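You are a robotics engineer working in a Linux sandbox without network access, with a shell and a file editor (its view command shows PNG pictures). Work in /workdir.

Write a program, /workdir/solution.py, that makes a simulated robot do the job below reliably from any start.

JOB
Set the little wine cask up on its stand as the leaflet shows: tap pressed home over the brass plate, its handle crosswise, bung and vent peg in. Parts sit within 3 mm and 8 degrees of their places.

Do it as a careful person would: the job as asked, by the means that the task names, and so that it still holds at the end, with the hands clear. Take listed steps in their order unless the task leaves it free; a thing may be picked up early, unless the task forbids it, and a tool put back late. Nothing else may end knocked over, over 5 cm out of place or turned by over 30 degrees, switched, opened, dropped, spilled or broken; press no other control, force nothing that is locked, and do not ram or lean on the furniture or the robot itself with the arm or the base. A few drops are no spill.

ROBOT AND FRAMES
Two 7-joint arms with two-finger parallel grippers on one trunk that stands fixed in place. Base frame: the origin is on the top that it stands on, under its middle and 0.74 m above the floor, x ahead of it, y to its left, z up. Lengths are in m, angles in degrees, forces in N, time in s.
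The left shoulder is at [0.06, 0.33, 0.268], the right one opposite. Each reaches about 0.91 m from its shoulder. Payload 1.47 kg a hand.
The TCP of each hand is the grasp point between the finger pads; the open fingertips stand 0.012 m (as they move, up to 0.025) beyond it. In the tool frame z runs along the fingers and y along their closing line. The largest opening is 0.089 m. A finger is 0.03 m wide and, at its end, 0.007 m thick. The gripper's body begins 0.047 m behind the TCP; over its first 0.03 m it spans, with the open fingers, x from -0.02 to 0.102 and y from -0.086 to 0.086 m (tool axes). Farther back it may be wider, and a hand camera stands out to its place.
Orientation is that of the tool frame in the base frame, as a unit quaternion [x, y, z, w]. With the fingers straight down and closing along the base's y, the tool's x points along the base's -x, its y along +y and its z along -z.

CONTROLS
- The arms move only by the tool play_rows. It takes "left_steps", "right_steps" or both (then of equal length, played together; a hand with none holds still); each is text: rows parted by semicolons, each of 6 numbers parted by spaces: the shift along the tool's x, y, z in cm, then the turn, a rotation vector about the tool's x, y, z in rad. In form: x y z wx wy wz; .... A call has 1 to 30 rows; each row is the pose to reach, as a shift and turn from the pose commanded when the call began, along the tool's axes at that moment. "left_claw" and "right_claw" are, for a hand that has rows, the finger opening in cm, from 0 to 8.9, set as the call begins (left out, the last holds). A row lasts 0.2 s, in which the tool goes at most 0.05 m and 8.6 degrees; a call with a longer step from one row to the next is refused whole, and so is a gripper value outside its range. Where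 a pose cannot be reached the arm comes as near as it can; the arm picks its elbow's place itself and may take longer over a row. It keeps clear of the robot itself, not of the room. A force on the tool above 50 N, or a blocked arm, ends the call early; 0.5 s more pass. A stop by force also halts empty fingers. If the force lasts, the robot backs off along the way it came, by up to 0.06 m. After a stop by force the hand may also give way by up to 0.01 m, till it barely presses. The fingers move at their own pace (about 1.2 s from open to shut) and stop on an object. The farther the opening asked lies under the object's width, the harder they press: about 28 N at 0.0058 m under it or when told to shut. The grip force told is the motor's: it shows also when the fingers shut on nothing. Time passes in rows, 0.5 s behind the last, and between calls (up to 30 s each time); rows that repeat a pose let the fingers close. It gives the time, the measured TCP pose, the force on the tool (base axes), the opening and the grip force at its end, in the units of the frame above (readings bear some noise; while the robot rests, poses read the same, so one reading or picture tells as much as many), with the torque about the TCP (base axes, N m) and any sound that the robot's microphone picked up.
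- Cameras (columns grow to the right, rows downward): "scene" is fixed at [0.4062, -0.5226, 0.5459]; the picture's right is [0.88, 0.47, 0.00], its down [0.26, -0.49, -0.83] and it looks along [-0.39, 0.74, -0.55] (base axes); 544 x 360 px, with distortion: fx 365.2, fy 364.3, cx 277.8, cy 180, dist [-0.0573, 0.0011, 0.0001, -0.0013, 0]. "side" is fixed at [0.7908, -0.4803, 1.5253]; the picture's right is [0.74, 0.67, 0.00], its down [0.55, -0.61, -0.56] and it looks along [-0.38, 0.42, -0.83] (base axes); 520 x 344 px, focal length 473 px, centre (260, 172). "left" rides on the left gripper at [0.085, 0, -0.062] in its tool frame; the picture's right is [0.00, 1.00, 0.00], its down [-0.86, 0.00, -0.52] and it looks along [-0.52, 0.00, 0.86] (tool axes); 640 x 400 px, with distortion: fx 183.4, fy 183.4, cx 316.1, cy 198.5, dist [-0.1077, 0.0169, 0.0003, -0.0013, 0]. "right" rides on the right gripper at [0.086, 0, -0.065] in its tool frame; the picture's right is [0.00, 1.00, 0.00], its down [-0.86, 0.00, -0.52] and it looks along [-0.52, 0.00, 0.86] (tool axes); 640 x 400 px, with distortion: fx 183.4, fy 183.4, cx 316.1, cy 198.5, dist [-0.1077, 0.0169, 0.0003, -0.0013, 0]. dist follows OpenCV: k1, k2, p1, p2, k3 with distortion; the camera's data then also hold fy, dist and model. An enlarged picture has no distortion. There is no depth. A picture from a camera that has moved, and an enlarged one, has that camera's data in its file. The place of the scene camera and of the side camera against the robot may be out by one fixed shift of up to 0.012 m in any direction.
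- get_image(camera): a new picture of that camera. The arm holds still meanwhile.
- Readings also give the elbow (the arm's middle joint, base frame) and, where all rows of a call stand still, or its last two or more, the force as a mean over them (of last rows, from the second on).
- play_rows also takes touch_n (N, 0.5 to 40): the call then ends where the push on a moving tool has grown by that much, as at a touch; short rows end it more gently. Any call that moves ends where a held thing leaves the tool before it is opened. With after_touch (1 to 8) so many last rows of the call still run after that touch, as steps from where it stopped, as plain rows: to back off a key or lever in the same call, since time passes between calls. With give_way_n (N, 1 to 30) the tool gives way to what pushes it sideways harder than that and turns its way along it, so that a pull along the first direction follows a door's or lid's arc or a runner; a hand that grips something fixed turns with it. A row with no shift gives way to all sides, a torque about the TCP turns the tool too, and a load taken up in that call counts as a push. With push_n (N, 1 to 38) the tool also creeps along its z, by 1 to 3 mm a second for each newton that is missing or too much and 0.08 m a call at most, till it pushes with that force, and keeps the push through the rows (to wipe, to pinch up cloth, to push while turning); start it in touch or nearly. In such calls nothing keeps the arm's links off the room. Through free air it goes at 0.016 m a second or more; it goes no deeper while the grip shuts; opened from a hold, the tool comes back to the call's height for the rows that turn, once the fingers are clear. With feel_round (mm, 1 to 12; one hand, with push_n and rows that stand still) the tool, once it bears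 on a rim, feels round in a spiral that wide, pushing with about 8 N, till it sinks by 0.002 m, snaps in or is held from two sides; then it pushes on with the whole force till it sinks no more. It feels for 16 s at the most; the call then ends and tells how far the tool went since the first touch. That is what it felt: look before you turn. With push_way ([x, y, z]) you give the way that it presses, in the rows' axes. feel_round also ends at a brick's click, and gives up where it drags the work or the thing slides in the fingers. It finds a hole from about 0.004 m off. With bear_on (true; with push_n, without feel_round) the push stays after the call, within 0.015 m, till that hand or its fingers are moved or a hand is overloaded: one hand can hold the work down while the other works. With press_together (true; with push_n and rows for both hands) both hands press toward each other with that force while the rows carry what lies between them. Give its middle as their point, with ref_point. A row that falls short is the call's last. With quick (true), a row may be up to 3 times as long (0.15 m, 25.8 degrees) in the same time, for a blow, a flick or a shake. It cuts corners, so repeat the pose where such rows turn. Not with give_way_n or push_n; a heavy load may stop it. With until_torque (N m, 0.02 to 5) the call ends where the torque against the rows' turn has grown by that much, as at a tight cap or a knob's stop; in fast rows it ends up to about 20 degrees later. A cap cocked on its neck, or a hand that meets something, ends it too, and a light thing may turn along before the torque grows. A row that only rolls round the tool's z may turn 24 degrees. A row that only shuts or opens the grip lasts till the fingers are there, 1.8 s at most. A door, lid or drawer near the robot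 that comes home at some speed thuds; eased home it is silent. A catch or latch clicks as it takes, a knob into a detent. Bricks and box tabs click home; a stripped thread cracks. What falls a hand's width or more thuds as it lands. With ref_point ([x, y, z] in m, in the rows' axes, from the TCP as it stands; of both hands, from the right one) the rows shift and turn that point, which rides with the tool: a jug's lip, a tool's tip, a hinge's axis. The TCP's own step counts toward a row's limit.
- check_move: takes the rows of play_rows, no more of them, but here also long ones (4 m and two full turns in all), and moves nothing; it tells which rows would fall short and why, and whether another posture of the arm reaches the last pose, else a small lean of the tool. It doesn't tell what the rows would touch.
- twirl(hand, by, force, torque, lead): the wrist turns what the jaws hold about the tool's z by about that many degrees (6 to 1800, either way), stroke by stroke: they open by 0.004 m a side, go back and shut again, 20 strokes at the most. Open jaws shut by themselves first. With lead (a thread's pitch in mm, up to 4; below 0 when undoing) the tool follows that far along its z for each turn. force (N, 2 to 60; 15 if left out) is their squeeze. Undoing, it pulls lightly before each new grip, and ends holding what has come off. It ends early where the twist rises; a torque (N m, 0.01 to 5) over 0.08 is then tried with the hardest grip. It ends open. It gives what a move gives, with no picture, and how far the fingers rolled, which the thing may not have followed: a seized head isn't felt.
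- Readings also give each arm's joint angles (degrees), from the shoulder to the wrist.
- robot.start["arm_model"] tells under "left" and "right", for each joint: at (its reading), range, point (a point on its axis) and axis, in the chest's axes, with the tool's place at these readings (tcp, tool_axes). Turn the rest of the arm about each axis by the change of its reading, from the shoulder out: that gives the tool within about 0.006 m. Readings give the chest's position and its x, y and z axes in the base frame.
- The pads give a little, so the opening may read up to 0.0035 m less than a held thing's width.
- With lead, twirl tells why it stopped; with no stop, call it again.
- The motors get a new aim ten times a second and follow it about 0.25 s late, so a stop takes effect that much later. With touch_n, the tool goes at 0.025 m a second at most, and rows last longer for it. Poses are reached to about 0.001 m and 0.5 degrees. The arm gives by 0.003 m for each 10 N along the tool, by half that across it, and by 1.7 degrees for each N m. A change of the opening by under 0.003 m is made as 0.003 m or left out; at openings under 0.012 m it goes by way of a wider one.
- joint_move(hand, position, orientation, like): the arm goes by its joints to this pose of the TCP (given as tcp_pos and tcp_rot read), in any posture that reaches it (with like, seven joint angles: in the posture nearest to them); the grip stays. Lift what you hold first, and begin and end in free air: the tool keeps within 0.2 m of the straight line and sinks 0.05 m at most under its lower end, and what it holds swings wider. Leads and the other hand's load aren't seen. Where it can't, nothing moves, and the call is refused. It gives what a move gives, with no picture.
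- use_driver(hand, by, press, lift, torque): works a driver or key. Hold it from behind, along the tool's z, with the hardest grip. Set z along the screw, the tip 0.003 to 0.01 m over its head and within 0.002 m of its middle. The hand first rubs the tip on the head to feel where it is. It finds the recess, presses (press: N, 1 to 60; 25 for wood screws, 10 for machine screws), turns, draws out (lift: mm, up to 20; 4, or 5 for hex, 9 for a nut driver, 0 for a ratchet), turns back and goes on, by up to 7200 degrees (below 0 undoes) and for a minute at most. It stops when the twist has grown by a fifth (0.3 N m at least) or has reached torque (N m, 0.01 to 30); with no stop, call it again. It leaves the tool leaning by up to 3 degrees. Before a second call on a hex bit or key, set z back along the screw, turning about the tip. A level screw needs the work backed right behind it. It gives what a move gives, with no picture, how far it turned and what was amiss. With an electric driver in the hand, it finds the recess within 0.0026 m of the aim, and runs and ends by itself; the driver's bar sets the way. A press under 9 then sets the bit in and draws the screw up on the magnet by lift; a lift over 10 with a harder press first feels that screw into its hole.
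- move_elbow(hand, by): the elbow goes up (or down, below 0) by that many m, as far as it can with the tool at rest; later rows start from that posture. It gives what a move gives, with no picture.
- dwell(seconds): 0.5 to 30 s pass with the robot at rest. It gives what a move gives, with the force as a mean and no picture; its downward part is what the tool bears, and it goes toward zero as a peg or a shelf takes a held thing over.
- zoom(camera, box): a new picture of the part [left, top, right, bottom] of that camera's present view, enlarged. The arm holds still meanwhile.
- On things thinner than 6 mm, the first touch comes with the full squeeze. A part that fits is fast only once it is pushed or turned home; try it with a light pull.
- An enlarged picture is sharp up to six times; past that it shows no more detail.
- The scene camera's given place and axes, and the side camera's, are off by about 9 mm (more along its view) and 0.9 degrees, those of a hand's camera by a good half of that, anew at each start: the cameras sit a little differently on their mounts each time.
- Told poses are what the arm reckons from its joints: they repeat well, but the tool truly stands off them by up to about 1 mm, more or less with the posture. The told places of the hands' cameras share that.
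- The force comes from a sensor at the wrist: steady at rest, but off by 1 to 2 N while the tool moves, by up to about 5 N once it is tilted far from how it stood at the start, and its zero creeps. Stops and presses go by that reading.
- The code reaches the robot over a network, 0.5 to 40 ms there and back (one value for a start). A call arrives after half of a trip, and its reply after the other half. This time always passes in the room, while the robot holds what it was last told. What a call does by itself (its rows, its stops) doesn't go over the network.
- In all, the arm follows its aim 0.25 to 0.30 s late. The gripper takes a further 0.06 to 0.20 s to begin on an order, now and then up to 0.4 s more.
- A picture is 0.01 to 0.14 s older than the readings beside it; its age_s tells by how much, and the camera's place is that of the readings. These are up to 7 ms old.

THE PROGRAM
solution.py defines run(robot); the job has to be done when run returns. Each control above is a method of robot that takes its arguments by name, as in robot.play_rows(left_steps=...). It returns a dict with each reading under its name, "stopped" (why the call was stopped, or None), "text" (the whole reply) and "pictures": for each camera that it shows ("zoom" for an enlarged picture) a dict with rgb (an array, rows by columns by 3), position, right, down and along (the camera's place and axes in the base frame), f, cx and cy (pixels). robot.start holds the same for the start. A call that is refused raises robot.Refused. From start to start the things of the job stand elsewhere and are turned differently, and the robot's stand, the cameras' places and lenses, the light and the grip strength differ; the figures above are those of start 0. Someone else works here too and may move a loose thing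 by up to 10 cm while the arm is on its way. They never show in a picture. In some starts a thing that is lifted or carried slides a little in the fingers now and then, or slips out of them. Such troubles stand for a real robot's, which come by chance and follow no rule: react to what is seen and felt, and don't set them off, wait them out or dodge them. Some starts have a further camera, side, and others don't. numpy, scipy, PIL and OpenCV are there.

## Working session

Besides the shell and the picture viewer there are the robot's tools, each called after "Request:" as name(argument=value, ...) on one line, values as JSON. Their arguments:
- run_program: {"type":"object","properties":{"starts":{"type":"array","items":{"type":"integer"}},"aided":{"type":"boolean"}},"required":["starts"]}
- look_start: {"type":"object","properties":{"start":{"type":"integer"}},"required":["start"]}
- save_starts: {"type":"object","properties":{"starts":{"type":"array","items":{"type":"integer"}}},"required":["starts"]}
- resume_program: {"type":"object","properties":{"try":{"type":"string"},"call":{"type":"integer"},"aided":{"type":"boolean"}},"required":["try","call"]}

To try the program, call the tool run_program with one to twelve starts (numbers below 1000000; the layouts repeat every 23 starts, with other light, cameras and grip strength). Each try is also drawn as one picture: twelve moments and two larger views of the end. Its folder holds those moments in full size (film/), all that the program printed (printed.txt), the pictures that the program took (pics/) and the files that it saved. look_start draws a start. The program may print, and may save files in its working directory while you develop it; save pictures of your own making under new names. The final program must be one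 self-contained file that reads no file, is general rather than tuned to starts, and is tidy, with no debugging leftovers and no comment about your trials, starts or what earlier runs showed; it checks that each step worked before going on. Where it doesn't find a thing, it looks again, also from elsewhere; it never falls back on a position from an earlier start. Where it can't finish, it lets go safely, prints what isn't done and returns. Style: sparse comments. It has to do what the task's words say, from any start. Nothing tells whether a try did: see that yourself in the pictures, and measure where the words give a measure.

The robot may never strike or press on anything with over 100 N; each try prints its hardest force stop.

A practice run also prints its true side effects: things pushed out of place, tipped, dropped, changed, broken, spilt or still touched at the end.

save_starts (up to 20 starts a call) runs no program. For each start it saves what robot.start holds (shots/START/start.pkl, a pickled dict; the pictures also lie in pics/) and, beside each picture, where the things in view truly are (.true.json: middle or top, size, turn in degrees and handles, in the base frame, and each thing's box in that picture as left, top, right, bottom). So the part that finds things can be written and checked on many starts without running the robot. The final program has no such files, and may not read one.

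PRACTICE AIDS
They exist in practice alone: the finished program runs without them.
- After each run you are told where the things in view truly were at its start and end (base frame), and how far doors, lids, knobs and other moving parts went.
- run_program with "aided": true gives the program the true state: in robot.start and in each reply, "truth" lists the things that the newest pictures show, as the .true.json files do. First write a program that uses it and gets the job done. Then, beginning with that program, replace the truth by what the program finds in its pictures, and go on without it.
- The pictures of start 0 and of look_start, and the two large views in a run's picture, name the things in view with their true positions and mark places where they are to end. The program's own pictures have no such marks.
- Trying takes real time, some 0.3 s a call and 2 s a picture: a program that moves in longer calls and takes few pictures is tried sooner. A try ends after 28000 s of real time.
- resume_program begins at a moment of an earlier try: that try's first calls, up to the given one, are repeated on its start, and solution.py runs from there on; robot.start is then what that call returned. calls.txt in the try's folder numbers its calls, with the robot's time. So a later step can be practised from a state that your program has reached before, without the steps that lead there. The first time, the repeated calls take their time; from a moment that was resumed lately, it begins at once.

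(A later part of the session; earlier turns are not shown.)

```bash
cd /workdir; cat dev/p3_*.py dev/p4_*.py
```

```text
BINS = 8


def edge_maps(image, contrast=5.0):
    """For each edge direction, a map from 0 to 1 of how clearly a sharp edge runs through each pixel."""
    gx = cv2.Sobel(image, cv2.CV_32F, 1, 0, ksize=1)
    gy = cv2.Sobel(image, cv2.CV_32F, 0, 1, ksize=1)
    maps = []
    for a in np.arange(BINS) * np.pi / BINS:
        c, s = np.cos(a), np.sin(a)
        along, beside = np.zeros((2, 9, 9), np.float32)
        for t in range(-3, 4):
            along[round(4 + t * c), round(4 - t * s)] += 1 / 7
        for t in (-4, 4):
            beside[round(4 + t * s), round(4 + t * c)] = 0.4
        g = cv2.filter2D(cv2.addWeighted(gx, c, gy, s, 0), -1, along)
        g = np.sqrt(cv2.transform(g * g, np.ones((1, 3), np.float32)))
        maps.append(np.maximum(0, g - cv2.filter2D(g, -1, beside)))
    maps = np.array(maps)
    maps *= maps >= 0.75 * maps.max(0)
    return maps / (maps + contrast)


def edge_bin(normals):
    return np.round(np.arctan2(normals[:, 1], normals[:, 0]) * BINS / np.pi).astype(int) % BINS


class View:
    """A picture with its camera; mount is the correction of the camera's told pose."""

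    def __init__(self, picture, mount, tool=None, opening=0.0):
        self.image = cv2.GaussianBlur(np.asarray(picture["rgb"], np.float32), (0, 0), 0.8)
        self.size = np.array(self.image.shape[1::-1])
        self.focal = np.array([picture["f"], picture.get("fy", picture["f"])])
        self.centre = np.array([picture["cx"], picture["cy"]]) - 0.5
        self.dist = np.array(picture.get("dist", np.zeros(5)), float)
        self.told = frame(picture["position"], [picture[k] for k in ("right", "down", "along")])
        self.mount, self.tool, self.opening = mount, tool, opening
        self.hand = [] if tool is None else [(make_gripper(opening), tool)]
        self._maps = None

    @property
    def pose(self):
        return self.told @ self.mount

    @property
    def maps(self):
        if self._maps is None:
            self._maps = edge_maps(self.image)
        return self._maps

    def pixels(self, C):
        """Pixels of points given in the camera's frame; far off the picture where it can't see them."""
        xy = C[..., :2] / np.maximum(C[..., 2:], 1e-3)
        x, y = xy[..., 0], xy[..., 1]
        r = np.minimum(x * x + y * y, 7.0)
        k1, k2, p1, p2 = self.dist[:4]
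        bent = xy * (1 + k1 * r + k2 * r * r)[..., None]
        bent += np.stack([2 * p1 * x * y + p2 * (r + 2 * x * x), p1 * (r + 2 * y * y) + 2 * p2 * x * y], -1)
        return np.where(C[..., 2:] > 0.01, np.clip(bent * self.focal + self.centre, -9999, 9999), -9999)

    def project(self, points):
        return self.pixels(apply(inv(self.pose), points))

    def inside(self, uv):
        return ((uv > 5) & (uv < self.size - 6)).all(-1)

    def sample(self, uv):
        uv = uv.astype(np.float32)
        return cv2.remap(self.image, uv[..., 0], uv[..., 1], cv2.INTER_LINEAR, borderMode=cv2.BORDER_REPLICATE)

    def sees(self, points, others=()):
        ok = self.inside(self.project(points))
        for shape, T in list(others) + self.hand:
            back = inv(T)
            ok[ok] = ~shape.hides(apply(back, self.pose[:3, 3]), apply(back, points[ok]), 0.3 * MM)
        return ok

    def trace(self, shape, T, others=()):
        """The visible edge points of a part: pixels, edge normals, and pixel motion for twists of the part."""
        eye = apply(inv(T), self.pose[:3, 3])
        P, D = shape.edges(eye)
        ok = self.sees(apply(T, P), others)
        ok[ok] = ~shape.hides(eye, P[ok], -0.15 * MM)
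        ok &= norm(np.cross(unit(P - eye), D), axis=1) > 0.2
        M = inv(self.pose) @ T
        P, D, R = P[ok], D[ok], M[:3, :3]
        C = apply(M, P)
        uv = self.pixels(C)
        rate = np.stack([(self.pixels(C + 1e-6 * e) - uv) / 1e-6 for e in (X, Y, Z)], -1)
        tangent = unit(np.einsum("nij,nj->ni", rate, D @ R.T))
        return uv, tangent[:, ::-1] * (-1, 1), np.concatenate([rate @ R, np.cross(P[:, None], rate @ R)], 2)

    def nearest_edges(self, uv, normals, reach):
        """Offset along each normal to the likeliest edge within about reach pixels, and its strength from 0 to 1."""
        steps = np.arange(-reach - 5, reach + 5.1, 0.5)
        lines = uv[:, None] + steps[:, None] * normals[:, None]
        tangents = (normals[:, ::-1] * (-1, 1))[:, None]
        profile = np.mean([self.sample(lines + t * tangents) for t in (-3, -1.5, 0, 1.5, 3)], 0)
        slope = norm(profile[:, 4:] - profile[:, :-4], axis=2)
        sharp = np.maximum(0, slope[:, 7:-7] - 0.8 * np.minimum(slope[:, :-14], slope[:, 14:]))
        slope, steps = slope[:, 6:-6], steps[9:-9]
        peak = (slope[:, 1:-1] >= slope[:, :-2]) & (slope[:, 1:-1] >= slope[:, 2:])
        strength = peak * sharp / (sharp + 5.0)
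        i, k = np.arange(len(uv)), (strength * np.exp(-0.5 * (steps / reach) ** 2)).argmax(1)
        a, b, c = slope[i, k], slope[i, k + 1], slope[i, k + 2]
        return steps[k] + 0.25 * np.clip((a - c) / np.minimum(a - 2 * b + c, -1e-6), -1, 1), strength[i, k]


def scan(views, shape, T, sigma, others):
    """The best match on a grid over the pose's three least certain freedoms."""
    traces = [(view, *view.trace(shape, T, others)) for view in views]
    traces = [t for t in traces if len(t[1])]
    if not traces:
        return T
    motion = np.sqrt(np.mean(np.concatenate([t[3] for t in traces]) ** 2, (0, 1)) * 2) * sigma
    free = [k for k in np.argsort(-motion)[:3] if motion[k] > 0.8]
    if not free:
        return T
    step = max(1.5, (np.prod(5 * motion[free]) / 12000) ** (1 / len(free)))
    axes = [np.arange(-n, n + 1) * step / m for m in motion[free] for n in [int(2.5 * m / step + 0.5)]]
    grid = np.stack(np.meshgrid(*axes), -1).reshape(-1, len(free))
    score, count = np.zeros(len(grid)), 0
    for view, uv, normals, rate in traces:
        some = slice(None, None, 1 + len(uv) // 350)
        width = 2 * int(step / 2 + 0.3) + 1
        maps = np.array([cv2.blur(cv2.dilate(m, np.ones((width, width))), (3, 3)) for m in view.maps])
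        moved = uv[some] + np.tensordot(grid * sigma[free], rate[some][:, :, free], (1, 2))
        at = np.clip(moved + 0.5, 0, view.size - 1).astype(np.int32)
        score += maps[edge_bin(normals[some]), at[..., 1], at[..., 0]].sum(1)
        count += at.shape[1]
    v = np.zeros(6)
    v[free] = grid[np.argmax(score / count - 0.004 * (grid ** 2).sum(1))] * sigma[free]
    return T @ twist(v)


def refine(views, shape, T, prior, sigma, others, reaches=(5, 4, 3, 2, 2)):
    """Robust least squares on the offsets of the edges."""
    for reach in reaches:
        rows = [np.zeros((0, 8))]
        for view in views:
            uv, normals, rate = view.trace(shape, T, others)
            if len(uv):
                rows.append(np.column_stack([*view.nearest_edges(uv, normals, reach),
                                             np.einsum("ni,nij->nj", normals, rate) * sigma]))
        rows = np.vstack(rows)
        offset, strength, J = rows[:, 0], rows[:, 1], rows[:, 2:]
        sofar = np.divide(untwist(inv(prior) @ T), sigma, out=np.zeros(6), where=sigma > 0)
        v = np.zeros(6)
        for width in (1.0, 0.6, 0.4, 0.4):
            w = 0.5 * strength ** 2 / (1 + ((offset - J @ v) / (width * reach)) ** 2) ** 2
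            v = np.linalg.solve(J.T @ (J * w[:, None]) + np.eye(6), J.T @ (w * offset) - sofar)
        T = T @ twist(v * sigma)
    return T


def edge_hits(views, shape, T, others):
    """From 0 to 1 for each visible edge point: how well it lies on an edge; and how far it faces the part's x and y."""
    hits, weights = [np.zeros(0)], [np.zeros((0, 2))]
    for view in views:
        uv, normals, rate = view.trace(shape, T, others)
        if len(uv):
            offset, strength = view.nearest_edges(uv, normals, 2)
            hits.append(np.minimum(1, strength / 0.6) * np.exp(-0.5 * (offset / 1.2) ** 2))
            weights.append(unit(np.einsum("ni,nij->nj", normals, rate[:, :, :3]))[:, :2] ** 2)
    return np.concatenate(hits), np.concatenate(weights)


def match(views, shape, T, others=()):
    """From 0 to 1: how well the part's visible edges lie on edges in the pictures, also those that run crosswise."""
    hits, weights = edge_hits(views, shape, T, others)
    overall = hits.sum() / max(len(hits), 30)
    return (overall + min((hits @ weights + 2 * overall) / (weights.sum(0) + 2))) / 2


def support(views, shape, T, others=()):
    """Like match, but summed, so that a pose gains nothing by hiding edges."""
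    return (edge_hits(views, shape, T, others)[0] - 0.4).sum()


def fit(views, shape, T, sigma, others=()):
    """Pose of a part near T, and its match."""
    found = refine(views, shape, scan(views, shape, T, sigma, others), T, sigma, others)
    return found, match(views, shape, found, others)


def plan_grid(centre, half, cell, z):
    ticks = np.arange(-half, half + 1) * cell
    return np.stack(np.broadcast_arrays(centre[0] + ticks, centre[1] + ticks[:, None], z), -1)


def peaks(score, count, spacing):
    """Rows and columns of the highest values, no two within spacing of each other."""
    score = score.copy()
    for _ in range(count):
        j, i = np.unravel_index(score.argmax(), score.shape)
        yield j, i
        score[max(0, j - spacing):j + spacing + 1, max(0, i - spacing):i + spacing + 1] = -np.inf


def candidates(view, shape, rests, centre, radius, period, others, count):
    """Likely poses of a part, count for each way it may rest, from plan views at its edges' heights; best first."""
    extent = norm(shape.corners, axis=1).max()
    cell = min(1.25 * MM, extent / 40)
    margin, half, layer = int(extent / cell) + 2, int(radius / cell), 5 * cell
    spots = plan_grid(centre, half, cell, 0)[::2, ::2]

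    @cache
    def windows(level):
        uv = view.project(plan_grid(centre, half + margin, cell, level * layer))
        found = edge_maps(view.sample(uv), shape.contrast) * view.inside(uv).astype(np.float32)
        near = [cv2.blur(cv2.dilate(m, np.ones((3, 3))), (3, 3)) for m in found]
        near = np.array([m - 0.7 * cv2.blur(m, (15, 15)) for m in near])
        return sliding_window_view(near, (2 * half + 1,) * 2, (1, 2))[..., ::2, ::2]

    found = []
    for rest in rests:
        eye = apply(inv(rest), Z)
        P, D = shape.edges(eye)
        ok = np.flatnonzero(~shape.hides(eye, P, -0.15 * MM) & (abs(D @ rest[2, :3]) < 0.8))
        weight, ok = np.sqrt(len(ok)), ok[::1 + len(ok) // 160]
        P, D = apply(rest, P[ok]), D[ok] @ rest[:3, :3].T
        levels, yaws, scores = np.round(P[:, 2] / layer), np.arange(0, period, min(15, 250 / margin)), []
        for yaw in yaws:
            R = turn(Z, yaw)[:2, :2]
            i, j = np.round(P[:, :2] @ R.T / cell).astype(int).T + margin
            bins = edge_bin((D[:, :2] @ R.T)[:, ::-1] * (-1, 1))
            scores.append(sum(windows(level)[bins[k], j[k], i[k]].sum(0)
                              for level in np.unique(levels) for k in [levels == level]))
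        score, best = np.max(scores, 0) / len(ok), np.argmax(scores, 0)
        score[clearance(spots + Z * apply(rest, shape.core)[2], others) < 3 * MM] = -1
        found += [(weight * score[j, i], flat(*spots[j, i], yaws[best[j, i]]) @ rest)
                  for j, i in peaks(score, count, margin // 3)]
    return [T for _, T in sorted(found, key=lambda f: -f[0])]


def camera_mount(sightings, shape):
    """Mount correction that reconciles (view, fitted pose) pairs of one part on the bench; the part's pose, the misfit."""
    marks = shape.points[::8]
    seen = [apply(inv(view.pose) @ T, marks) for view, T in sightings]
    first = sightings[0][1]

    def part(v):
        return flat(first[0, 3] + v[6], first[1, 3] + v[7], 0, bearing(first) + np.degrees(v[8]))

    def misfit(v):
        rows = []
        for (view, _), C in zip(sightings, seen):
            D = apply(inv(view.told @ twist(v[:6])) @ part(v), marks)
            rows.append((unit(D) - unit(C)) * norm(C, axis=1, keepdims=True) / MM)
        return np.r_[np.concatenate(rows).ravel(), v[:6] / spread(5, 5, 10, 0.5, 0.5, 0.5)]
    best = least_squares(misfit, np.zeros(9), x_scale=0.01)
    return twist(best.x[:6]), part(best.x), np.sqrt(3 * np.mean(best.fun[:-6] ** 2)) * MM


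POSTURES = {"right": (40, 0, 40, 130, 0, 58, 40), "left": (45, -25, -60, 155, 160, -38, -80)}
POSTURE_WEIGHTS = np.array([0.3, 0.3, 0.5, 0.1, 1, 0.1, 0]) * 0.02


class Arm:
    """One arm with its gripper and hand camera."""

    def __init__(self, robot, side, readings):
        self.robot, self.side, self.readings = robot, side, readings
        model, chest = readings["arm_model"][side], np.array(readings["chest position"])
        self.zero, self.limits = np.array(model["at"]), np.array(model["range"]).T
        self.joints = list(zip(chest + model["point"], unit(np.array(model["axis"]))))
        self.home = frame(chest + model["tcp"], model["tool_axes"])
        self.mount, self.calibrated = np.eye(4), False
        self.lens = View(readings["pictures"][side], self.mount)
        self.rig = inv(self.pose) @ self.lens.told
        self.column = self.joints[0][0][:2]
        self.aim, self.load, self.heard, self.free = self.pose, None, "", np.zeros(3)

    def read(self, name):
        return np.array(self.readings[f"{self.side}_{name}"], float)

    @property
    def pose(self):
        return frame(self.read("tcp_pos"), Rotation.from_quat(self.read("tcp_rot")).as_matrix().T)

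    @property
    def opening(self):
        return float(self.read("opening"))

    @property
    def force(self):
        return self.read("ft_force") - self.free

    def tare(self):
        self.free = self.read("ft_force")

    def call(self, control, **args):
        try:
            reply = getattr(self.robot, control)(**args)
        except self.robot.Refused as refusal:
            raise Blocked(f"the {self.side} arm refused: {refusal}") from None
        self.readings.update(reply)
        self.heard += str(reply.get("heard") or "")
        if self.load and self.opening < self.load.width - 0.005:
            part, self.aim = self.unload(), self.pose
            part.put(flat(*part.pose[:2, 3], 0, bearing(part.pose)) @ part.rest)
            raise Trouble(f"the {part.shape.name} left the fingers")
        return reply

    def unload(self, onto=None):
        part, self.load = self.load, None
        part.put(part.pose, onto)
        return part

    def forward(self, angles):
        T = np.eye(4)
        for (point, axis), angle in zip(self.joints, angles - self.zero):
            T = T @ shift(*point) @ turn(axis, angle) @ shift(*-point)
        return T @ self.home

    def posture(self, T):
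        """Joint angles for a tool pose, close to this arm's working posture."""
        usual = np.array(POSTURES[self.side], float)

        def misfit(q, margin):
            v = untwist(inv(T) @ self.forward(q))
            room = np.minimum(q - self.limits[0], self.limits[1] - q)
            return np.r_[3000 * v[:3], 1000 * v[3:], POSTURE_WEIGHTS * (q - usual), 0.2 * np.maximum(0, margin - room)]
        q = usual.copy()
        q[6] += bearing(inv(self.forward(usual)) @ T)
        for margin in (np.r_[[6] * 6, -720], 6):
            q = least_squares(misfit, q, args=(margin,), x_scale=30, max_nfev=60).x
            q[6] = wrap(q[6])
        return q

    def reaches(self, T):
        q = self.posture(T)
        return max(apart(T, self.forward(q))) < 0.01 and min(np.minimum(q - self.limits[0], self.limits[1] - q)) > 2

    def halfway(self, T):
        """The middle of the way to T, which keeps clear of the arm's own column."""
        half = (self.pose[:3, 3] + T[:3, 3]) / 2
        out = half[:2] - self.column
        if apart(self.pose, T)[0] > 0.12 and norm(out) < 0.21:
            half[:2] = self.column + 0.21 * unit(np.array([abs(out[0]), out[1]]))
        return half

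    def travel(self, T, splits=2):
        """Through free air by the joints, in legs that stay near the direct way."""
        angles, goal = self.read("joint angles"), self.posture(T)
        midway = self.forward((angles + goal) / 2)
        off = midway[:3, 3] - self.halfway(T)
        if splits and (norm(off) > 0.04 or off[2] < -0.01) and abs(goal[4] - angles[4]) < 90:
            attempt(self.travel, shift(*-off) @ midway, splits - 1, failure=Blocked)
            return self.travel(T, splits - 1)
        stopped = self.call("joint_move", hand=self.side, position=T[:3, 3].tolist(), like=goal.tolist(),
                            orientation=Rotation.from_matrix(T[:3, :3]).as_quat().tolist())["stopped"]
        self.aim = self.pose if stopped else T
        if stopped:
            raise Trouble(f"the {self.side} hand was stopped on its way")

    def rows(self, poses):
        rows = [untwist(inv(self.aim) @ T) * (100, 100, 100, 1, 1, 1) for T in poses]
        return {f"{self.side}_steps": ";".join(" ".join(f"{v:.5f}" for v in row) for row in rows)}

    def play(self, poses, opening=None, **options):
        """Runs through tool poses, one a row; tells why the call was stopped, if it was."""
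        options.update(self.rows(poses))
        if opening is not None:
            options[f"{self.side}_claw"] = 100 * opening
        stopped = self.call("play_rows", **options)["stopped"] or ""
        distance, angle = apart(poses[-1], self.pose)
        astray = (distance > 1.3 * MM or angle > 0.8) and norm(self.force) < 3
        self.aim = self.pose if stopped or astray or "push_n" in options else poses[-1]
        if "limit" in stopped or "blocked" in stopped:
            raise Trouble(f"the {self.side} hand was stopped on its way")
        return stopped

    def move(self, T, step=0.02, **options):
        """In a straight line, about step a row; tells whether a touch ended the move."""
        for _ in range(2):
            v = untwist(inv(self.aim) @ T)
            n = int(np.clip(np.ceil(max(norm(v[:3]) / step, np.degrees(norm(v[3:])) / 6)), 1, 30))
            stopped = self.play([self.aim @ twist(v * k / n) for k in range(1, n + 1)], **options)
            if "left the tool" not in stopped:
                break
        return bool(stopped)

    def nudge(self, by):
        """A short step, then a rest for a steady force reading."""
        self.play([shift(*by) @ self.aim] * 3)

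    def lean(self, down, anchor):
        """A nudge downward that sheds sideways force and keeps the tool over anchor."""
        aside = self.force / 5 * MM + (anchor - self.pose)[:3, 3] / 2
        self.nudge(np.r_[np.clip(aside[:2], -MM, MM), -down])

    def rise(self, height, step=0.02):
        self.move(raised(self.aim, height), step)

    def grip(self, opening):
        if abs(opening - self.opening) > 0.002 or opening == 0:
            self.play([self.aim] * 2, opening)

    def look(self):
        return View(self.call("get_image", camera=self.side)["pictures"][self.side], self.mount, self.pose, self.opening)

    def close_up(self, points, margin=0.006):
        """An enlarged picture of these points."""
        C = apply(inv(self.pose @ self.rig @ self.mount), points)
        size, uv = self.lens.size, np.clip(self.lens.pixels(C[C[:, 2] > 0.02]), 0, self.lens.size)
        if not len(uv):
            return self.look()
        scale = self.lens.focal[0] / max(np.median(C[:, 2]), 0.05)
        half = (uv.max(0) - uv.min(0)) / 2 + margin * scale
        half = size * np.clip(max(*half / size, 0.1 * MM * scale), 1 / 12, 0.5)
        middle = np.clip((uv.max(0) + uv.min(0)) / 2, half, size - half)
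        box = np.clip(np.r_[middle - half, middle + half], 0, np.r_[size, size]).tolist()
        return View(self.call("zoom", camera=self.side, box=box)["pictures"]["zoom"], self.mount, self.pose, self.opening)
```

```bash
cd /workdir; sed -n 1,290p dev/p5_*.py
```

```text
ON_BENCH = spread(2, 2, 0.4, 0.2, 0.2, 2)
SEATED = spread(1.5, 1.5, 1.5, 1.5, 1.5, 1.5)
PARK = {"left": hanging((0.3, 0.6, 0.25), 90), "right": hanging((0.33, -0.15, 0.25), 0)}
FAIR_MATCH, GOOD_MATCH, SURE_MATCH = 0.45, 0.6, 0.7


class Part:
    """A thing whose pose is kept relative to what carries it, and how it stands and is gripped before it is fitted."""

    def __init__(self, shape, period=180, rest=np.eye(4), grasp=None, width=0.0, spare=0.012, hover=0.07, yaw=90):
        self.shape, self.period, self.rest, self.yaw = shape, period, rest, yaw
        self.grasp, self.width, self.spare, self.hover = grasp, width, spare, hover
        self.carrier = self.local = self.taken_from = None

    @property
    def pose(self):
        return self.local if self.carrier is None else self.carrier.pose @ self.local

    @property
    def known(self):
        return self.local is not None and getattr(self.carrier, "known", True)

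    def put(self, pose, carrier=None):
        self.carrier, self.local = carrier, pose if carrier is None else inv(carrier.pose) @ pose

    @property
    def corners(self):
        return apply(self.pose, self.shape.corners)


class Job:
    def __init__(self, robot):
        readings = dict(robot.start)
        self.left, self.right = Arm(robot, "left", readings), Arm(robot, "right", readings)
        self.base, self.rack, self.tray = Part(BASE, 360), Part(RACK, yaw=-90), Part(TRAY)
        self.saddles = [Part(SADDLE, grasp=hanging((0, 0, 0.042), 0, -12), width=0.012, spare=0.02, yaw=-90)
                        for _ in SLOTS]
        self.rail = Part(RAIL, grasp=hanging((0, 0, 0.029), 0, 8), width=0.012, spare=0.014, hover=0.1)
        self.cask = Part(CASK, rest=shift(0, 0, 0.058), grasp=hanging((0, 0, 0.077), -90), width=0.054, spare=0.024,
                         hover=0.06)
        self.tap = Part(TAP, 360, shift(0, 0, 0.0305) @ turn(Y, 2),
                        hanging((0, 0, -0.006), -10, 14) @ shift(0.005, 0, -0.025), 0.018, 0.011, 0.05)
        self.handle, self.bung, self.peg = (
            Part(shape, period, shift(0, 0, 0.018), hanging((0, 0, 0.0025 + fingertip(width)), 0), width)
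            for shape, period, width in ((HANDLE, 180, 0.03), (BUNG, 1, 0.026), (PEG, 1, 0.013)))
        self.regions = {self.rack: (0.18, -0.1), self.rail: (0.25, -0.08), self.cask: (0.1, 0.13), self.tray: (0.2, 0.45)}
        self.lookouts = cycle(hanging((0.16 + 0.03 * k, 0.02 * k, 0.22), 25 * k) for k in range(4))
        self.parts = [self.base, self.rack, self.tray, *self.saddles, self.rail, self.cask,
                      self.tap, self.handle, self.bung, self.peg]
        self.tap_home = False
        front, rear = self.saddles
        self.places = {front: (self.base, flat(SLOTS[1] * MM, 0, 0.005, -90)),
                       rear: (self.base, flat(SLOTS[0] * MM, 0, 0.005, -90)),
                       self.rail: (self.base, shift(-0.025, 0, 0.027)),
                       self.cask: (self.base, shift(-0.025, 0, 0.104)),
                       self.tap: (self.cask, shift(0.096, 0, -0.02)),
                       self.handle: (self.tap, shift(0, 0, 0.012)),
                       self.bung: (self.cask, shift(0, 0, 0.052)),
                       self.peg: (self.bung, shift(0, 0, 0.012))}

    def place(self, part):
        host, local = self.places[part]
        return host.pose @ local

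    def offset(self, part):
        """How far a part is from its place, in the place's axes."""
        return (inv(self.place(part)) @ part.pose)[:3, 3]

    def in_place(self, part):
        distance, angle = apart(self.place(part), facing(part.pose, bearing(self.place(part)), part.period))
        return part.carrier is self.places[part][0] and distance < 2.3 * MM and angle < 5

    def others(self, part):
        return [(p.shape, p.pose) for p in self.parts if p is not part and p.known]

    def measure(self, arm, part, sigma, shape=None, guesses=(), enough=GOOD_MATCH):
        """Refits a part in a close-up; the match, or 0 where it doesn't show as expected."""
        shape, others, found = shape or part.shape, self.others(part), []
        view = arm.close_up(apply(part.pose, shape.corners), 0.004 + 2 * max(sigma[:3]))
        for scale in (1, 2.5):
            found += [fit([view], shape, T, sigma * scale, others) for T in guesses or [part.pose]]
            T, quality = max(found, key=lambda f: support([view], shape, f[0], others))
            if quality >= GOOD_MATCH:
                break
        if quality < enough:
            return 0
        part.put(T, part.carrier)
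        return quality

    def clashes(self, part, T):
        """Whether a part at T would be inside something else."""
        return clearance(apply(T, part.shape.core), self.others(part)) < 2 * MM

    def spot(self, view, part, centre, radius, sigma=ON_BENCH):
        """Poses at which a picture seems to show a part, the likeliest first."""
        others = self.others(part)
        found = [fit([view], part.shape, T, sigma, others)
                 for T in candidates(view, part.shape, [part.rest], centre, radius, max(part.period, 15), others, 4)]
        return [facing(T, part.yaw, part.period) for T, quality in found
                if quality > FAIR_MATCH and not self.clashes(part, T)]

    def go(self, arm, T):
        """Up, over the things in the way, and down to T."""
        distance, angle = apart(arm.aim, T)
        if distance < 0.012 and angle < 5:
            return arm.move(T, 0.006)
        way = np.linspace([arm.pose[:2, 3], T[:2, 3]], arm.halfway(T)[:2], 15).reshape(-1, 2)
        below = max(0.025, arm.pose[2, 3] - arm.load.corners[:, 2].min()) if arm.load else 0.025
        height = below + 0.03
        for part in self.parts:
            if part.known and not any(p is arm.load for p in (part, part.carrier)):
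                P = part.corners
                gap = norm(P[:, None, :2] - way, axis=2).min(1)
                height = max(height, *(P[:, 2] + np.where(gap < 0.1, below + 0.02, np.where(gap < 0.15, -0.02, -1))))
        if arm.pose[2, 3] < height - 0.003:
            arm.rise(height - arm.pose[2, 3])
        arm.travel(raised(T, max(0, height - T[2, 3])))
        if height > T[2, 3]:
            arm.move(T)

    def park(self, arm):
        if apart(arm.pose, PARK[arm.side])[0] > 0.01:
            self.go(arm, PARK[arm.side])

    def sightings(self, arm, part, centre, radius):
        """Likely poses of a part, from one viewpoint after another."""
        side = 1 if arm is self.left else -1
        for dx, dy, yaw in ((0, 0, 0), (0, 0.04, 60), (0.04, -0.05, -50), (0.03, 0.08, 10)):
            spot = np.clip(centre[0] + dx, 0.2 if centre[1] > 0.2 else 0.14, 0.33), centre[1] + side * dy, 0.23
            if attempt(self.go, arm, hanging(spot, yaw if arm is self.right else 60 + yaw / 2)):
                yield from self.spot(arm.look(), part, centre, radius)[:2]

    def inspect(self, arm, part, viewpoint):
        """Measures a part from viewpoint, a pose in the part's frame."""
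        sigma = ON_BENCH if part.carrier is None else SEATED
        return attempt(self.go, arm, part.pose @ viewpoint) and self.measure(arm, part, sigma)

    def search(self, arm, part, viewpoint, centre, radius):
        """Looks round for a part on the bench."""
        last = part.carrier, part.local
        for guess in self.sightings(arm, part, centre, radius):
            part.put(guess)
            if (self.inspect(arm, part, viewpoint) and self.inspect(arm, part, viewpoint) >= SURE_MATCH
                    and not self.clashes(part, part.pose)):
                return
            part.carrier, part.local = last
        raise Trouble(f"the {part.shape.name} was not found")

    def find_base(self, arm):
        self.locate(arm, self.base, hanging((-0.025, 0, 0.26), -90))
        return True

    def locate(self, arm, part, viewpoint):
        """Measures a part as last seen, else where its stand has gone, else wherever the pictures show it."""
        if part.local is None:
            self.search(arm, part, viewpoint, self.regions[part], 0.2)
        elif not (self.inspect(arm, part, viewpoint)
                  or (part.carrier and self.find_base(arm) and self.inspect(arm, part, viewpoint))):
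            self.search(arm, part, viewpoint, part.pose[:2, 3], 0.14)
        if apart(arm.pose, part.pose @ viewpoint)[0] > 0.008 and not self.inspect(arm, part, viewpoint):
            raise Trouble(f"the {part.shape.name} is no longer where it was")

    def calibrate(self, arm, yaws):
        """Finds how the hand camera really sits, from views of the base all round."""
        base, sightings = self.base, []
        for yaw, z in zip(yaws, (0.12, 0.19, 0.12, 0.16)):
            self.go(arm, hanging((*base.pose[:2, 3], z), yaw) @ shift(-0.055, 0, 0))
            view = arm.close_up(apply(base.pose, BASE.points), 0.015)
            T, quality = fit([view], BASE, base.pose, spread(8, 8, 8, 0.5, 0.5, 1))
            if quality >= GOOD_MATCH:
                sightings.append((view, T))
        if len(sightings) >= 3:
            mount, T, misfit = camera_mount(sightings, BASE)
            if misfit < 0.7 * MM:
                arm.mount[:], arm.calibrated = mount, True
                return base.put(T)
        base.local = None
        raise Trouble(f"the {arm.side} camera's views of the base disagree")

    def survey(self):
        self.left.travel(PARK["left"])
        for arm, yaws in ((self.right, (-60, 20, 100, 180)), (self.left, (150, 90, 20, -45))):
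            if self.base.local is None:
                self.go(self.right, next(self.lookouts))
                found = self.spot(self.right.look(), self.base, (0.2, 0.08), 0.25, spread(3, 3, 8, 0.5, 0.5, 2))
                if not found:
                    raise Trouble("the base was not found")
                self.base.put(found[0])
            if not arm.calibrated:
                self.park(self.left if arm is self.right else self.right)
                self.calibrate(arm, yaws)
        self.park(self.left)
        for saddle, side in zip(self.saddles, (1, -1)):
            saddle.carrier, saddle.local = self.rack, shift(0, side * 0.035, 0)
        self.locate(self.right, self.rack, hanging((0, 0, 0.18), 90))
        for saddle in self.saddles:
            saddle.put(saddle.pose)

    def take(self, arm, part):
        """Finds a part and grips it."""
        arm.grip(part.width + part.spare)
        self.locate(arm, part, raised(part.grasp, part.hover))
        goal = part.pose @ part.grasp
        arm.move(raised(goal, part.hover / 2))
        arm.move(goal, 0.005, touch_n=5)
        if apart(arm.pose, goal)[0] > 0.005:
            raise Trouble(f"the fingers did not get round the {part.shape.name}")
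        arm.grip(0)
        if not -0.004 < arm.opening - part.width < 0.002:
            arm.grip(part.width + part.spare)
            raise Trouble(f"the {part.shape.name} is not square between the fingers")
        slip = untwist(inv(goal) @ arm.pose) * (1, 0, 1, 0, 1, 0)
        part.taken_from = part.pose
        part.put(arm.pose @ inv(part.grasp @ twist(slip)), arm)
        arm.load = part

    def fetch(self, arm, part, above):
        """Brings a part to a spot near its place, given in the place's axes."""
        if arm.load is not part:
            self.take(arm, part)
            self.lift(arm)
        self.go(arm, self.place(part) @ shift(*above) @ inv(part.local))
        self.check_hold(arm, (0, 0.005, 0.01, 0.015))

    def lift(self, arm):
        """Lifts what has just been gripped, but leaves it if it holds fast."""
        if arm.move(raised(arm.aim, 0.025), 0.003, touch_n=15):
            part = arm.unload()
            arm.grip(arm.opening + part.spare)
            raise Trouble(f"the {part.shape.name} does not come free")

    def check_hold(self, arm, slides=(0,)):
        """Refits the held part, which can only slide and turn along the pads."""
        part, yaws = arm.load, [0]
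        closing = abs(part.local[1, :3]) > 0.7
        sigma = spread(*np.where(closing, 0.3, (1, 1, 2.2)), *np.where(closing, 2, 0.4))
        if part is self.tap:
            sigma[5], yaws = np.radians(2), range(-12, 13, 4)
        guesses = [raised(part.pose, -slide) @ turn(Z, yaw) for slide in slides for yaw in yaws]
        if not self.measure(arm, part, sigma, guesses=guesses, enough=FAIR_MATCH):
            raise Trouble(f"the {part.shape.name} has shifted in the fingers")

    def let_go(self, arm, rise):
        part = arm.unload(self.places[arm.load][0])
        arm.grip(part.width + part.spare)
        arm.rise(rise)

    def lower(self, arm, part, depth):
        """Sets the held part down into its place, which it enters at depth above it."""
        def goal(height):
            return raised(self.place(part) @ inv(part.local), height)
        arm.move(goal(depth + 0.003), 0.005, touch_n=5)
        arm.tare()
        arm.move(goal(-0.003), 0.0015, touch_n=3)
        self.check_hold(arm)
        for _ in range(2):
            if self.offset(part)[2] > 0.004:
                down = (inv(arm.aim)[:3, :3] @ -Z).tolist()
                arm.play([arm.aim] * 5, push_n=10, feel_round=2, push_way=down)
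                self.check_hold(arm)
        if self.offset(part)[2] > 0.004:
            arm.move(goal(depth + 0.02), 0.005)
            raise Trouble(f"the {part.shape.name} did not go in")
        self.press(arm, goal(0)[2, 3], 7, 12)

    def press(self, arm, level, light, firm):
        """Pushes down till the tool is at that level under the light force, or bears the firm one; then eases off."""
        anchor = arm.pose
        for _ in range(40):
            force, left = arm.force[2], arm.pose[2, 3] - level
            if force >= firm or (force >= light and left < 0.7 * MM) or left < -0.004:
                break
            arm.lean(np.clip((firm - force) / 3, 1, 2) * MM, anchor)
        for _ in range(6):
            if arm.force[2] > 3:
                arm.lean(-min(3, (arm.force[2] - 2) / 3) * MM, anchor)

    def set_on_base(self, part):
        """Fits a saddle, the rail or the cask."""
        arm = self.right
        depth = {SADDLE: 0.015, RAIL: 0.03, CASK: 0.004}[part.shape]
        self.fetch(arm, part, (0, 0, depth + 0.035))
        if not self.measure(arm, self.base, ON_BENCH):
            self.find_base(arm)
            raise Trouble("the base was not where it had been")
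        self.lower(arm, part, depth)
        self.let_go(arm, part.hover)
        if not (self.measure(arm, self.base, ON_BENCH) and self.measure(arm, part, SEATED) and self.in_place(part)):
```

```bash
cd /workdir; sed -n 290,560p dev/p5_*.py
```

```text
        if not (self.measure(arm, self.base, ON_BENCH) and self.measure(arm, part, SEATED) and self.in_place(part)):
            raise Trouble(f"the {part.shape.name} does not sit right")

    def make_room(self):
        """Slides the stand out by its rail where the left hand could not work between the tap and its own column."""
        def room(T):
            tcp = apply(T, (0.11, 0, 0))[:2]
            camera = tcp + 0.11 * (T @ turn(Z, -10))[:2, 0]
            return min(norm(tcp - self.left.column) - 0.131, norm(camera - self.left.column) - 0.08)
        arm, base = self.right, self.base
        if room(base.pose) > 0.008:
            return
        self.take(arm, self.rail)
        by = next((d for d in np.arange(0.01, 0.12, 0.002) if room(shift(d) @ base.pose) > 0.014), 0.12)
        arm.move(shift(by) @ arm.aim, 0.003, touch_n=15)
        base.put(self.rail.pose @ inv(self.places[self.rail][1]))
        self.measure(arm, base, ON_BENCH)
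        arm.move(self.place(self.rail) @ inv(self.rail.local), 0.002)
        self.let_go(arm, self.rail.hover)
        if not (self.measure(arm, base, ON_BENCH) and room(base.pose) > 0.008):
            raise Trouble("the stand did not slide far enough")
        for part in *self.saddles, self.rail:
            self.measure(arm, part, SEATED)

    def find_tray(self):
        self.locate(self.left, self.tray, hanging((0, -0.02, 0.16), -30))
        for part, x in ((self.tap, -0.08), (self.handle, -0.025), (self.bung, 0.03), (self.peg, 0.08)):
            part.put(self.tray.pose @ shift(x, 0, 0) @ part.rest)

    def see_cask(self):
        """Measures the cask and the base under it with the right hand's camera."""
        arm, cask = self.right, self.cask
        if norm(self.left.pose[:2, 3] - cask.pose[:2, 3]) < 0.25:
            self.park(self.left)
        self.locate(arm, cask, raised(cask.grasp, cask.hover))
        T = cask.pose
        self.measure(arm, self.base, ON_BENCH)
        cask.put(T, cask.carrier)
        if norm(self.offset(cask)) > 0.012:
            raise Trouble("the cask is off its saddles")

    def brace(self):
        """Sets the right fingers against the cask's rear rim."""
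        arm, cask = self.right, self.cask
        self.see_cask()
        seat = cask.pose @ shift(np.clip(-self.offset(cask)[0], -MM, MM))
        brace = seat @ hanging((-0.0698, 0, -0.02), 180, 10) @ shift(0.015, 0, -fingertip(0.065))
        back = shift(*-0.02 * cask.pose[:3, 0]) @ brace
        arm.grip(0.065)
        self.go(arm, raised(back, 0.1))
        arm.move(back, 0.01, touch_n=5)
        arm.move(brace, 0.005)

    def unbrace(self):
        arm = self.right
        arm.move(shift(*-0.012 * self.cask.pose[:3, 0]) @ arm.aim, 0.004)
        arm.rise(0.1)

    def squeeze(self, step, anchor):
        """Moves the hands toward each other along the cask, keeping the right one at anchor; tells the force."""
        left, right, axis = self.left, self.right, self.cask.pose[:3, 0]
        drift = np.clip((right.pose - anchor)[:3, 3] @ axis, -MM, MM)
        goals = shift(*-(step + drift) * axis) @ left.aim, shift(*(step - drift) * axis) @ right.aim
        stopped = left.call("play_rows", **left.rows([goals[0]] * 2), **right.rows([goals[1]] * 2))["stopped"]
        left.aim, right.aim = (left.pose, right.pose) if stopped else goals
        return max(left.force @ axis, -right.force @ axis)

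    def see_head(self):
        arm, cask = self.left, self.cask
        self.go(arm, cask.pose @ hanging((0.125, 0, 0.05), -10, 10))
        if not self.measure(arm, cask, spread(1.5, 1.5, 1, 1, 0.2, 0.2), HEAD):
            raise Trouble("the tap hole was not seen")

    def insert_tap(self):
        arm, tap = self.left, self.tap

        def goal(gap, dy=0, dz=0):
            return self.place(tap) @ shift(gap, dy * MM, dz * MM) @ inv(tap.local)
        if arm.load is not tap:
            arm.grip(tap.width + tap.spare)
            self.see_head()
        self.fetch(arm, tap, (0.028, 0, 0.001))
        for miss in ((0, 0), (0, 0), (0, 1.3), (0, -1.3), (1.3, 0), (-1.3, 0)):
            arm.move(goal(0.016, *miss), 0.005)
            arm.move(goal(-0.002, *miss), 0.001, touch_n=4)
            if self.offset(tap)[0] < 0.006:
                arm.unload(self.cask)
                return arm.grip(0.026)
            arm.move(goal(0.028), 0.003)
            self.check_hold(arm)
        raise Trouble("the tap did not enter its hole")

    def drive_tap(self):
        """Presses the tap home with the edge of the shut left fingers, against the right hand."""
        arm, tap, axis = self.left, self.tap, self.cask.pose[:3, 0]
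        push = tap.pose @ hanging((0.009, 0, -0.002), -10, 10) @ shift(0.015, 0, -fingertip(0))
        if apart(arm.pose, push)[0] > 0.04:
            self.go(arm, shift(*0.015 * axis) @ push)
        arm.move(shift(*0.005 * axis) @ push, 0.005)
        arm.grip(0)
        arm.tare()
        arm.move(shift(*-0.005 * axis) @ push, 0.001, touch_n=3)
        anchor, force, arm.heard = self.right.pose, 0, ""
        for _ in range(24):
            self.tap_home = "snap" in arm.heard or force > 45
            if self.tap_home or (arm.pose - push)[:3, 3] @ axis < -0.012:
                break
            force = self.squeeze(min(1.5, max(0.7, (46 - force) / 5)) * MM, anchor)
        for _ in range(10):
            if force < 3:
                break
            force = self.squeeze(-min(4, max(1, force / 2.5)) * MM, anchor)
        arm.move(shift(*0.005 * axis) @ arm.aim, 0.004)
        arm.rise(0.05)

    def set_tap(self):
        arm, tap = self.left, self.tap
        if not (self.tap_home and tap.carrier is self.cask):
            self.brace()
            try:
                if tap.carrier is not self.cask:
                    self.insert_tap()
                self.drive_tap()
            finally:
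                self.unbrace()
        arm.grip(0.03)
        self.measure(arm, self.cask, spread(1.5, 1.5, 1, 0.2, 0.2, 0.2), HEAD)
        self.check_fitted(tap, hanging((0.033, -0.004, 0.069), -10, 10), spread(1, 0.4, 0.4, 2, 1, 1))
        if not self.tap_home:
            raise Trouble("the tap did not snap home")

    def centre_cask(self):
        """Eases the cask back by its lugs if it has shifted on its saddles."""
        arm, cask = self.right, self.cask
        self.see_cask()
        for limit in (1.4, 1.8, 2.2):
            if abs(self.offset(cask)[0]) < limit * MM and self.in_place(cask):
                return self.park(arm)
            self.take(arm, cask)
            goal = self.place(cask) @ inv(cask.local)
            arm.play([raised(goal, height * MM) for height in (0, 1, 2, 3, 3, 3, 3, 2, 1, 0, 0)])
            self.let_go(arm, cask.hover)
            self.see_cask()
        raise Trouble("the cask does not sit right")

    def see_host(self, part):
        """Measures the part that is to take this one, with the left hand's camera."""
        arm, host = self.left, self.places[part][0]
        T = self.place(part)
        self.go(arm, flat(*T[:3, 3], bearing(self.cask.pose)) @ hanging((-0.01, 0, 0.08), 0))
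        if host is not self.cask:
            self.measure(arm, self.cask, SEATED * 0.7, HEAD if host is self.tap else CASK)
        if not self.measure(arm, host, SEATED if host is self.cask else spread(0.7, 0.7, 0.3, 1, 0.5, 0.5)):
            raise Trouble(f"the {host.shape.name} was not seen")

    def feed(self, part, depth, stop, limit):
        """Lowers a small part in steps till it is stop above its place or meets that force; tells the height left."""
        arm = self.left
        arm.move(self.place(part) @ shift(0, 0, depth + 0.004) @ inv(part.local), 0.005)
        self.check_hold(arm)
        arm.play([self.place(part) @ shift(0, 0, depth + 0.002) @ inv(part.local)] * 3)
        arm.tare()
        for height in np.r_[np.arange(depth, stop + MM, -0.002), stop]:
            arm.play([self.place(part) @ shift(0, 0, height) @ inv(part.local)] * 3)
            if arm.force[2] > limit:
                arm.nudge(Z * (arm.force[2] / 3 + 0.5) * MM)
                break
        self.check_hold(arm)
        return self.offset(part)[2]

    def bring(self, part, depth, stop, limit, entered):
        arm = self.left
        for k in range(4):
            if arm.load is not part or k == 2:
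                self.see_host(part)
            self.fetch(arm, part, (0, 0, depth + 0.02))
            if self.feed(part, depth, stop, limit) < entered:
                return
            arm.move(self.place(part) @ shift(0, 0, depth + 0.006) @ inv(part.local), 0.003)
        raise Trouble(f"the {part.shape.name} did not enter its hole")

    def check_fitted(self, part, viewpoint, sigma):
        """Looks at a fitting in its place, from another side if need be."""
        arm, host = self.left, self.places[part][0]
        for yaw in (0, -25, -50):
            part.put(self.place(part), host)
            self.go(arm, flat(*part.pose[:3, 3], bearing(self.cask.pose) + yaw) @ viewpoint)
            seen = self.measure(arm, part, sigma)
            if seen and self.in_place(part):
                return
        if not seen:
            part.put(part.pose)
        raise Trouble(f"the {part.shape.name} does not sit right")

    def set_handle(self):
        """The handle sits loosely, and a push on the tap would tip the cask: it is let go just above its seat."""
        arm, handle = self.left, self.handle
        self.bring(handle, 0.016, 0.001, 1.2, 0.005)
        self.let_go(arm, 0.05)
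        self.check_fitted(handle, hanging((0.01, 0, 0.08), 0), spread(0.5, 0.5, 2, 0.5, 0.5, 6))

    def set_plug(self, part):
        """Starts the bung or the vent peg in its hole and presses it down with the shut fingers."""
        arm, host = self.left, self.places[part][0]
        depth, top = -part.shape.corners[:, 2].min(), part.shape.corners[:, 2].max()
        above = hanging((0, 0, top + fingertip(0)), 0)
        if part.carrier is not host:
            self.bring(part, depth, 0.002, 8 if part is self.bung else 4, depth - 0.002)
            arm.unload(host)
            arm.grip(part.width + 0.008)
            arm.move(raised(part.pose @ above, 0.005))
        else:
            self.go(arm, raised(part.pose @ above, 0.005))
        arm.grip(0)
        arm.tare()
        arm.move(raised(self.place(part) @ above, -0.002), 0.0015, touch_n=3)
        self.press(arm, (self.place(part) @ above)[2, 3], 25 if part is self.bung else 12, 44)
        arm.rise(0.034, 0.008)
        arm.grip(0.03)
        self.check_fitted(part, hanging((0.01, 0, 0.08), 0), spread(0.5, 0.5, 2, 0.5, 0.5, 0))

    def put_back(self, arm):
        """Sets what the hand still holds down where it came from."""
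        if arm.load:
            goal = arm.load.taken_from @ inv(arm.load.local)
            self.go(arm, raised(goal, 0.04))
            arm.move(raised(goal, -0.002), 0.003, touch_n=4)
            part = arm.unload()
            arm.grip(part.width + part.spare)
            arm.rise(0.05)

    def steps(self):
        return [("looking round", self.survey),
                *((f"{which} saddle in its slot", partial(self.set_on_base, saddle))
                  for which, saddle in zip(("front", "rear"), self.saddles)),
                ("rail in the saddles", partial(self.set_on_base, self.rail)),
                ("room at the tap's end", self.make_room),
                ("cask on the saddles", partial(self.set_on_base, self.cask)),
                ("finding the fittings", self.find_tray),
                ("tap pressed home", self.set_tap),
                ("cask in the middle", self.centre_cask),
                ("handle in the tap", self.set_handle),
                ("bung in", partial(self.set_plug, self.bung)),
                ("vent peg in", partial(self.set_plug, self.peg)),
                ("last look at the cask", self.centre_cask)]


def run(robot):
    job = Job(robot)
    steps = job.steps()
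    for k, (name, step) in enumerate(steps):
        for _ in range(6):
            try:
                step()
                break
            except Trouble as trouble:
                print(f"{name}: {trouble}")
        else:
            print("Not done:", "; ".join(name for name, _ in steps[k:]))
            break
    for arm in job.left, job.right:
        attempt(job.put_back, arm)
        attempt(job.park, arm)
```

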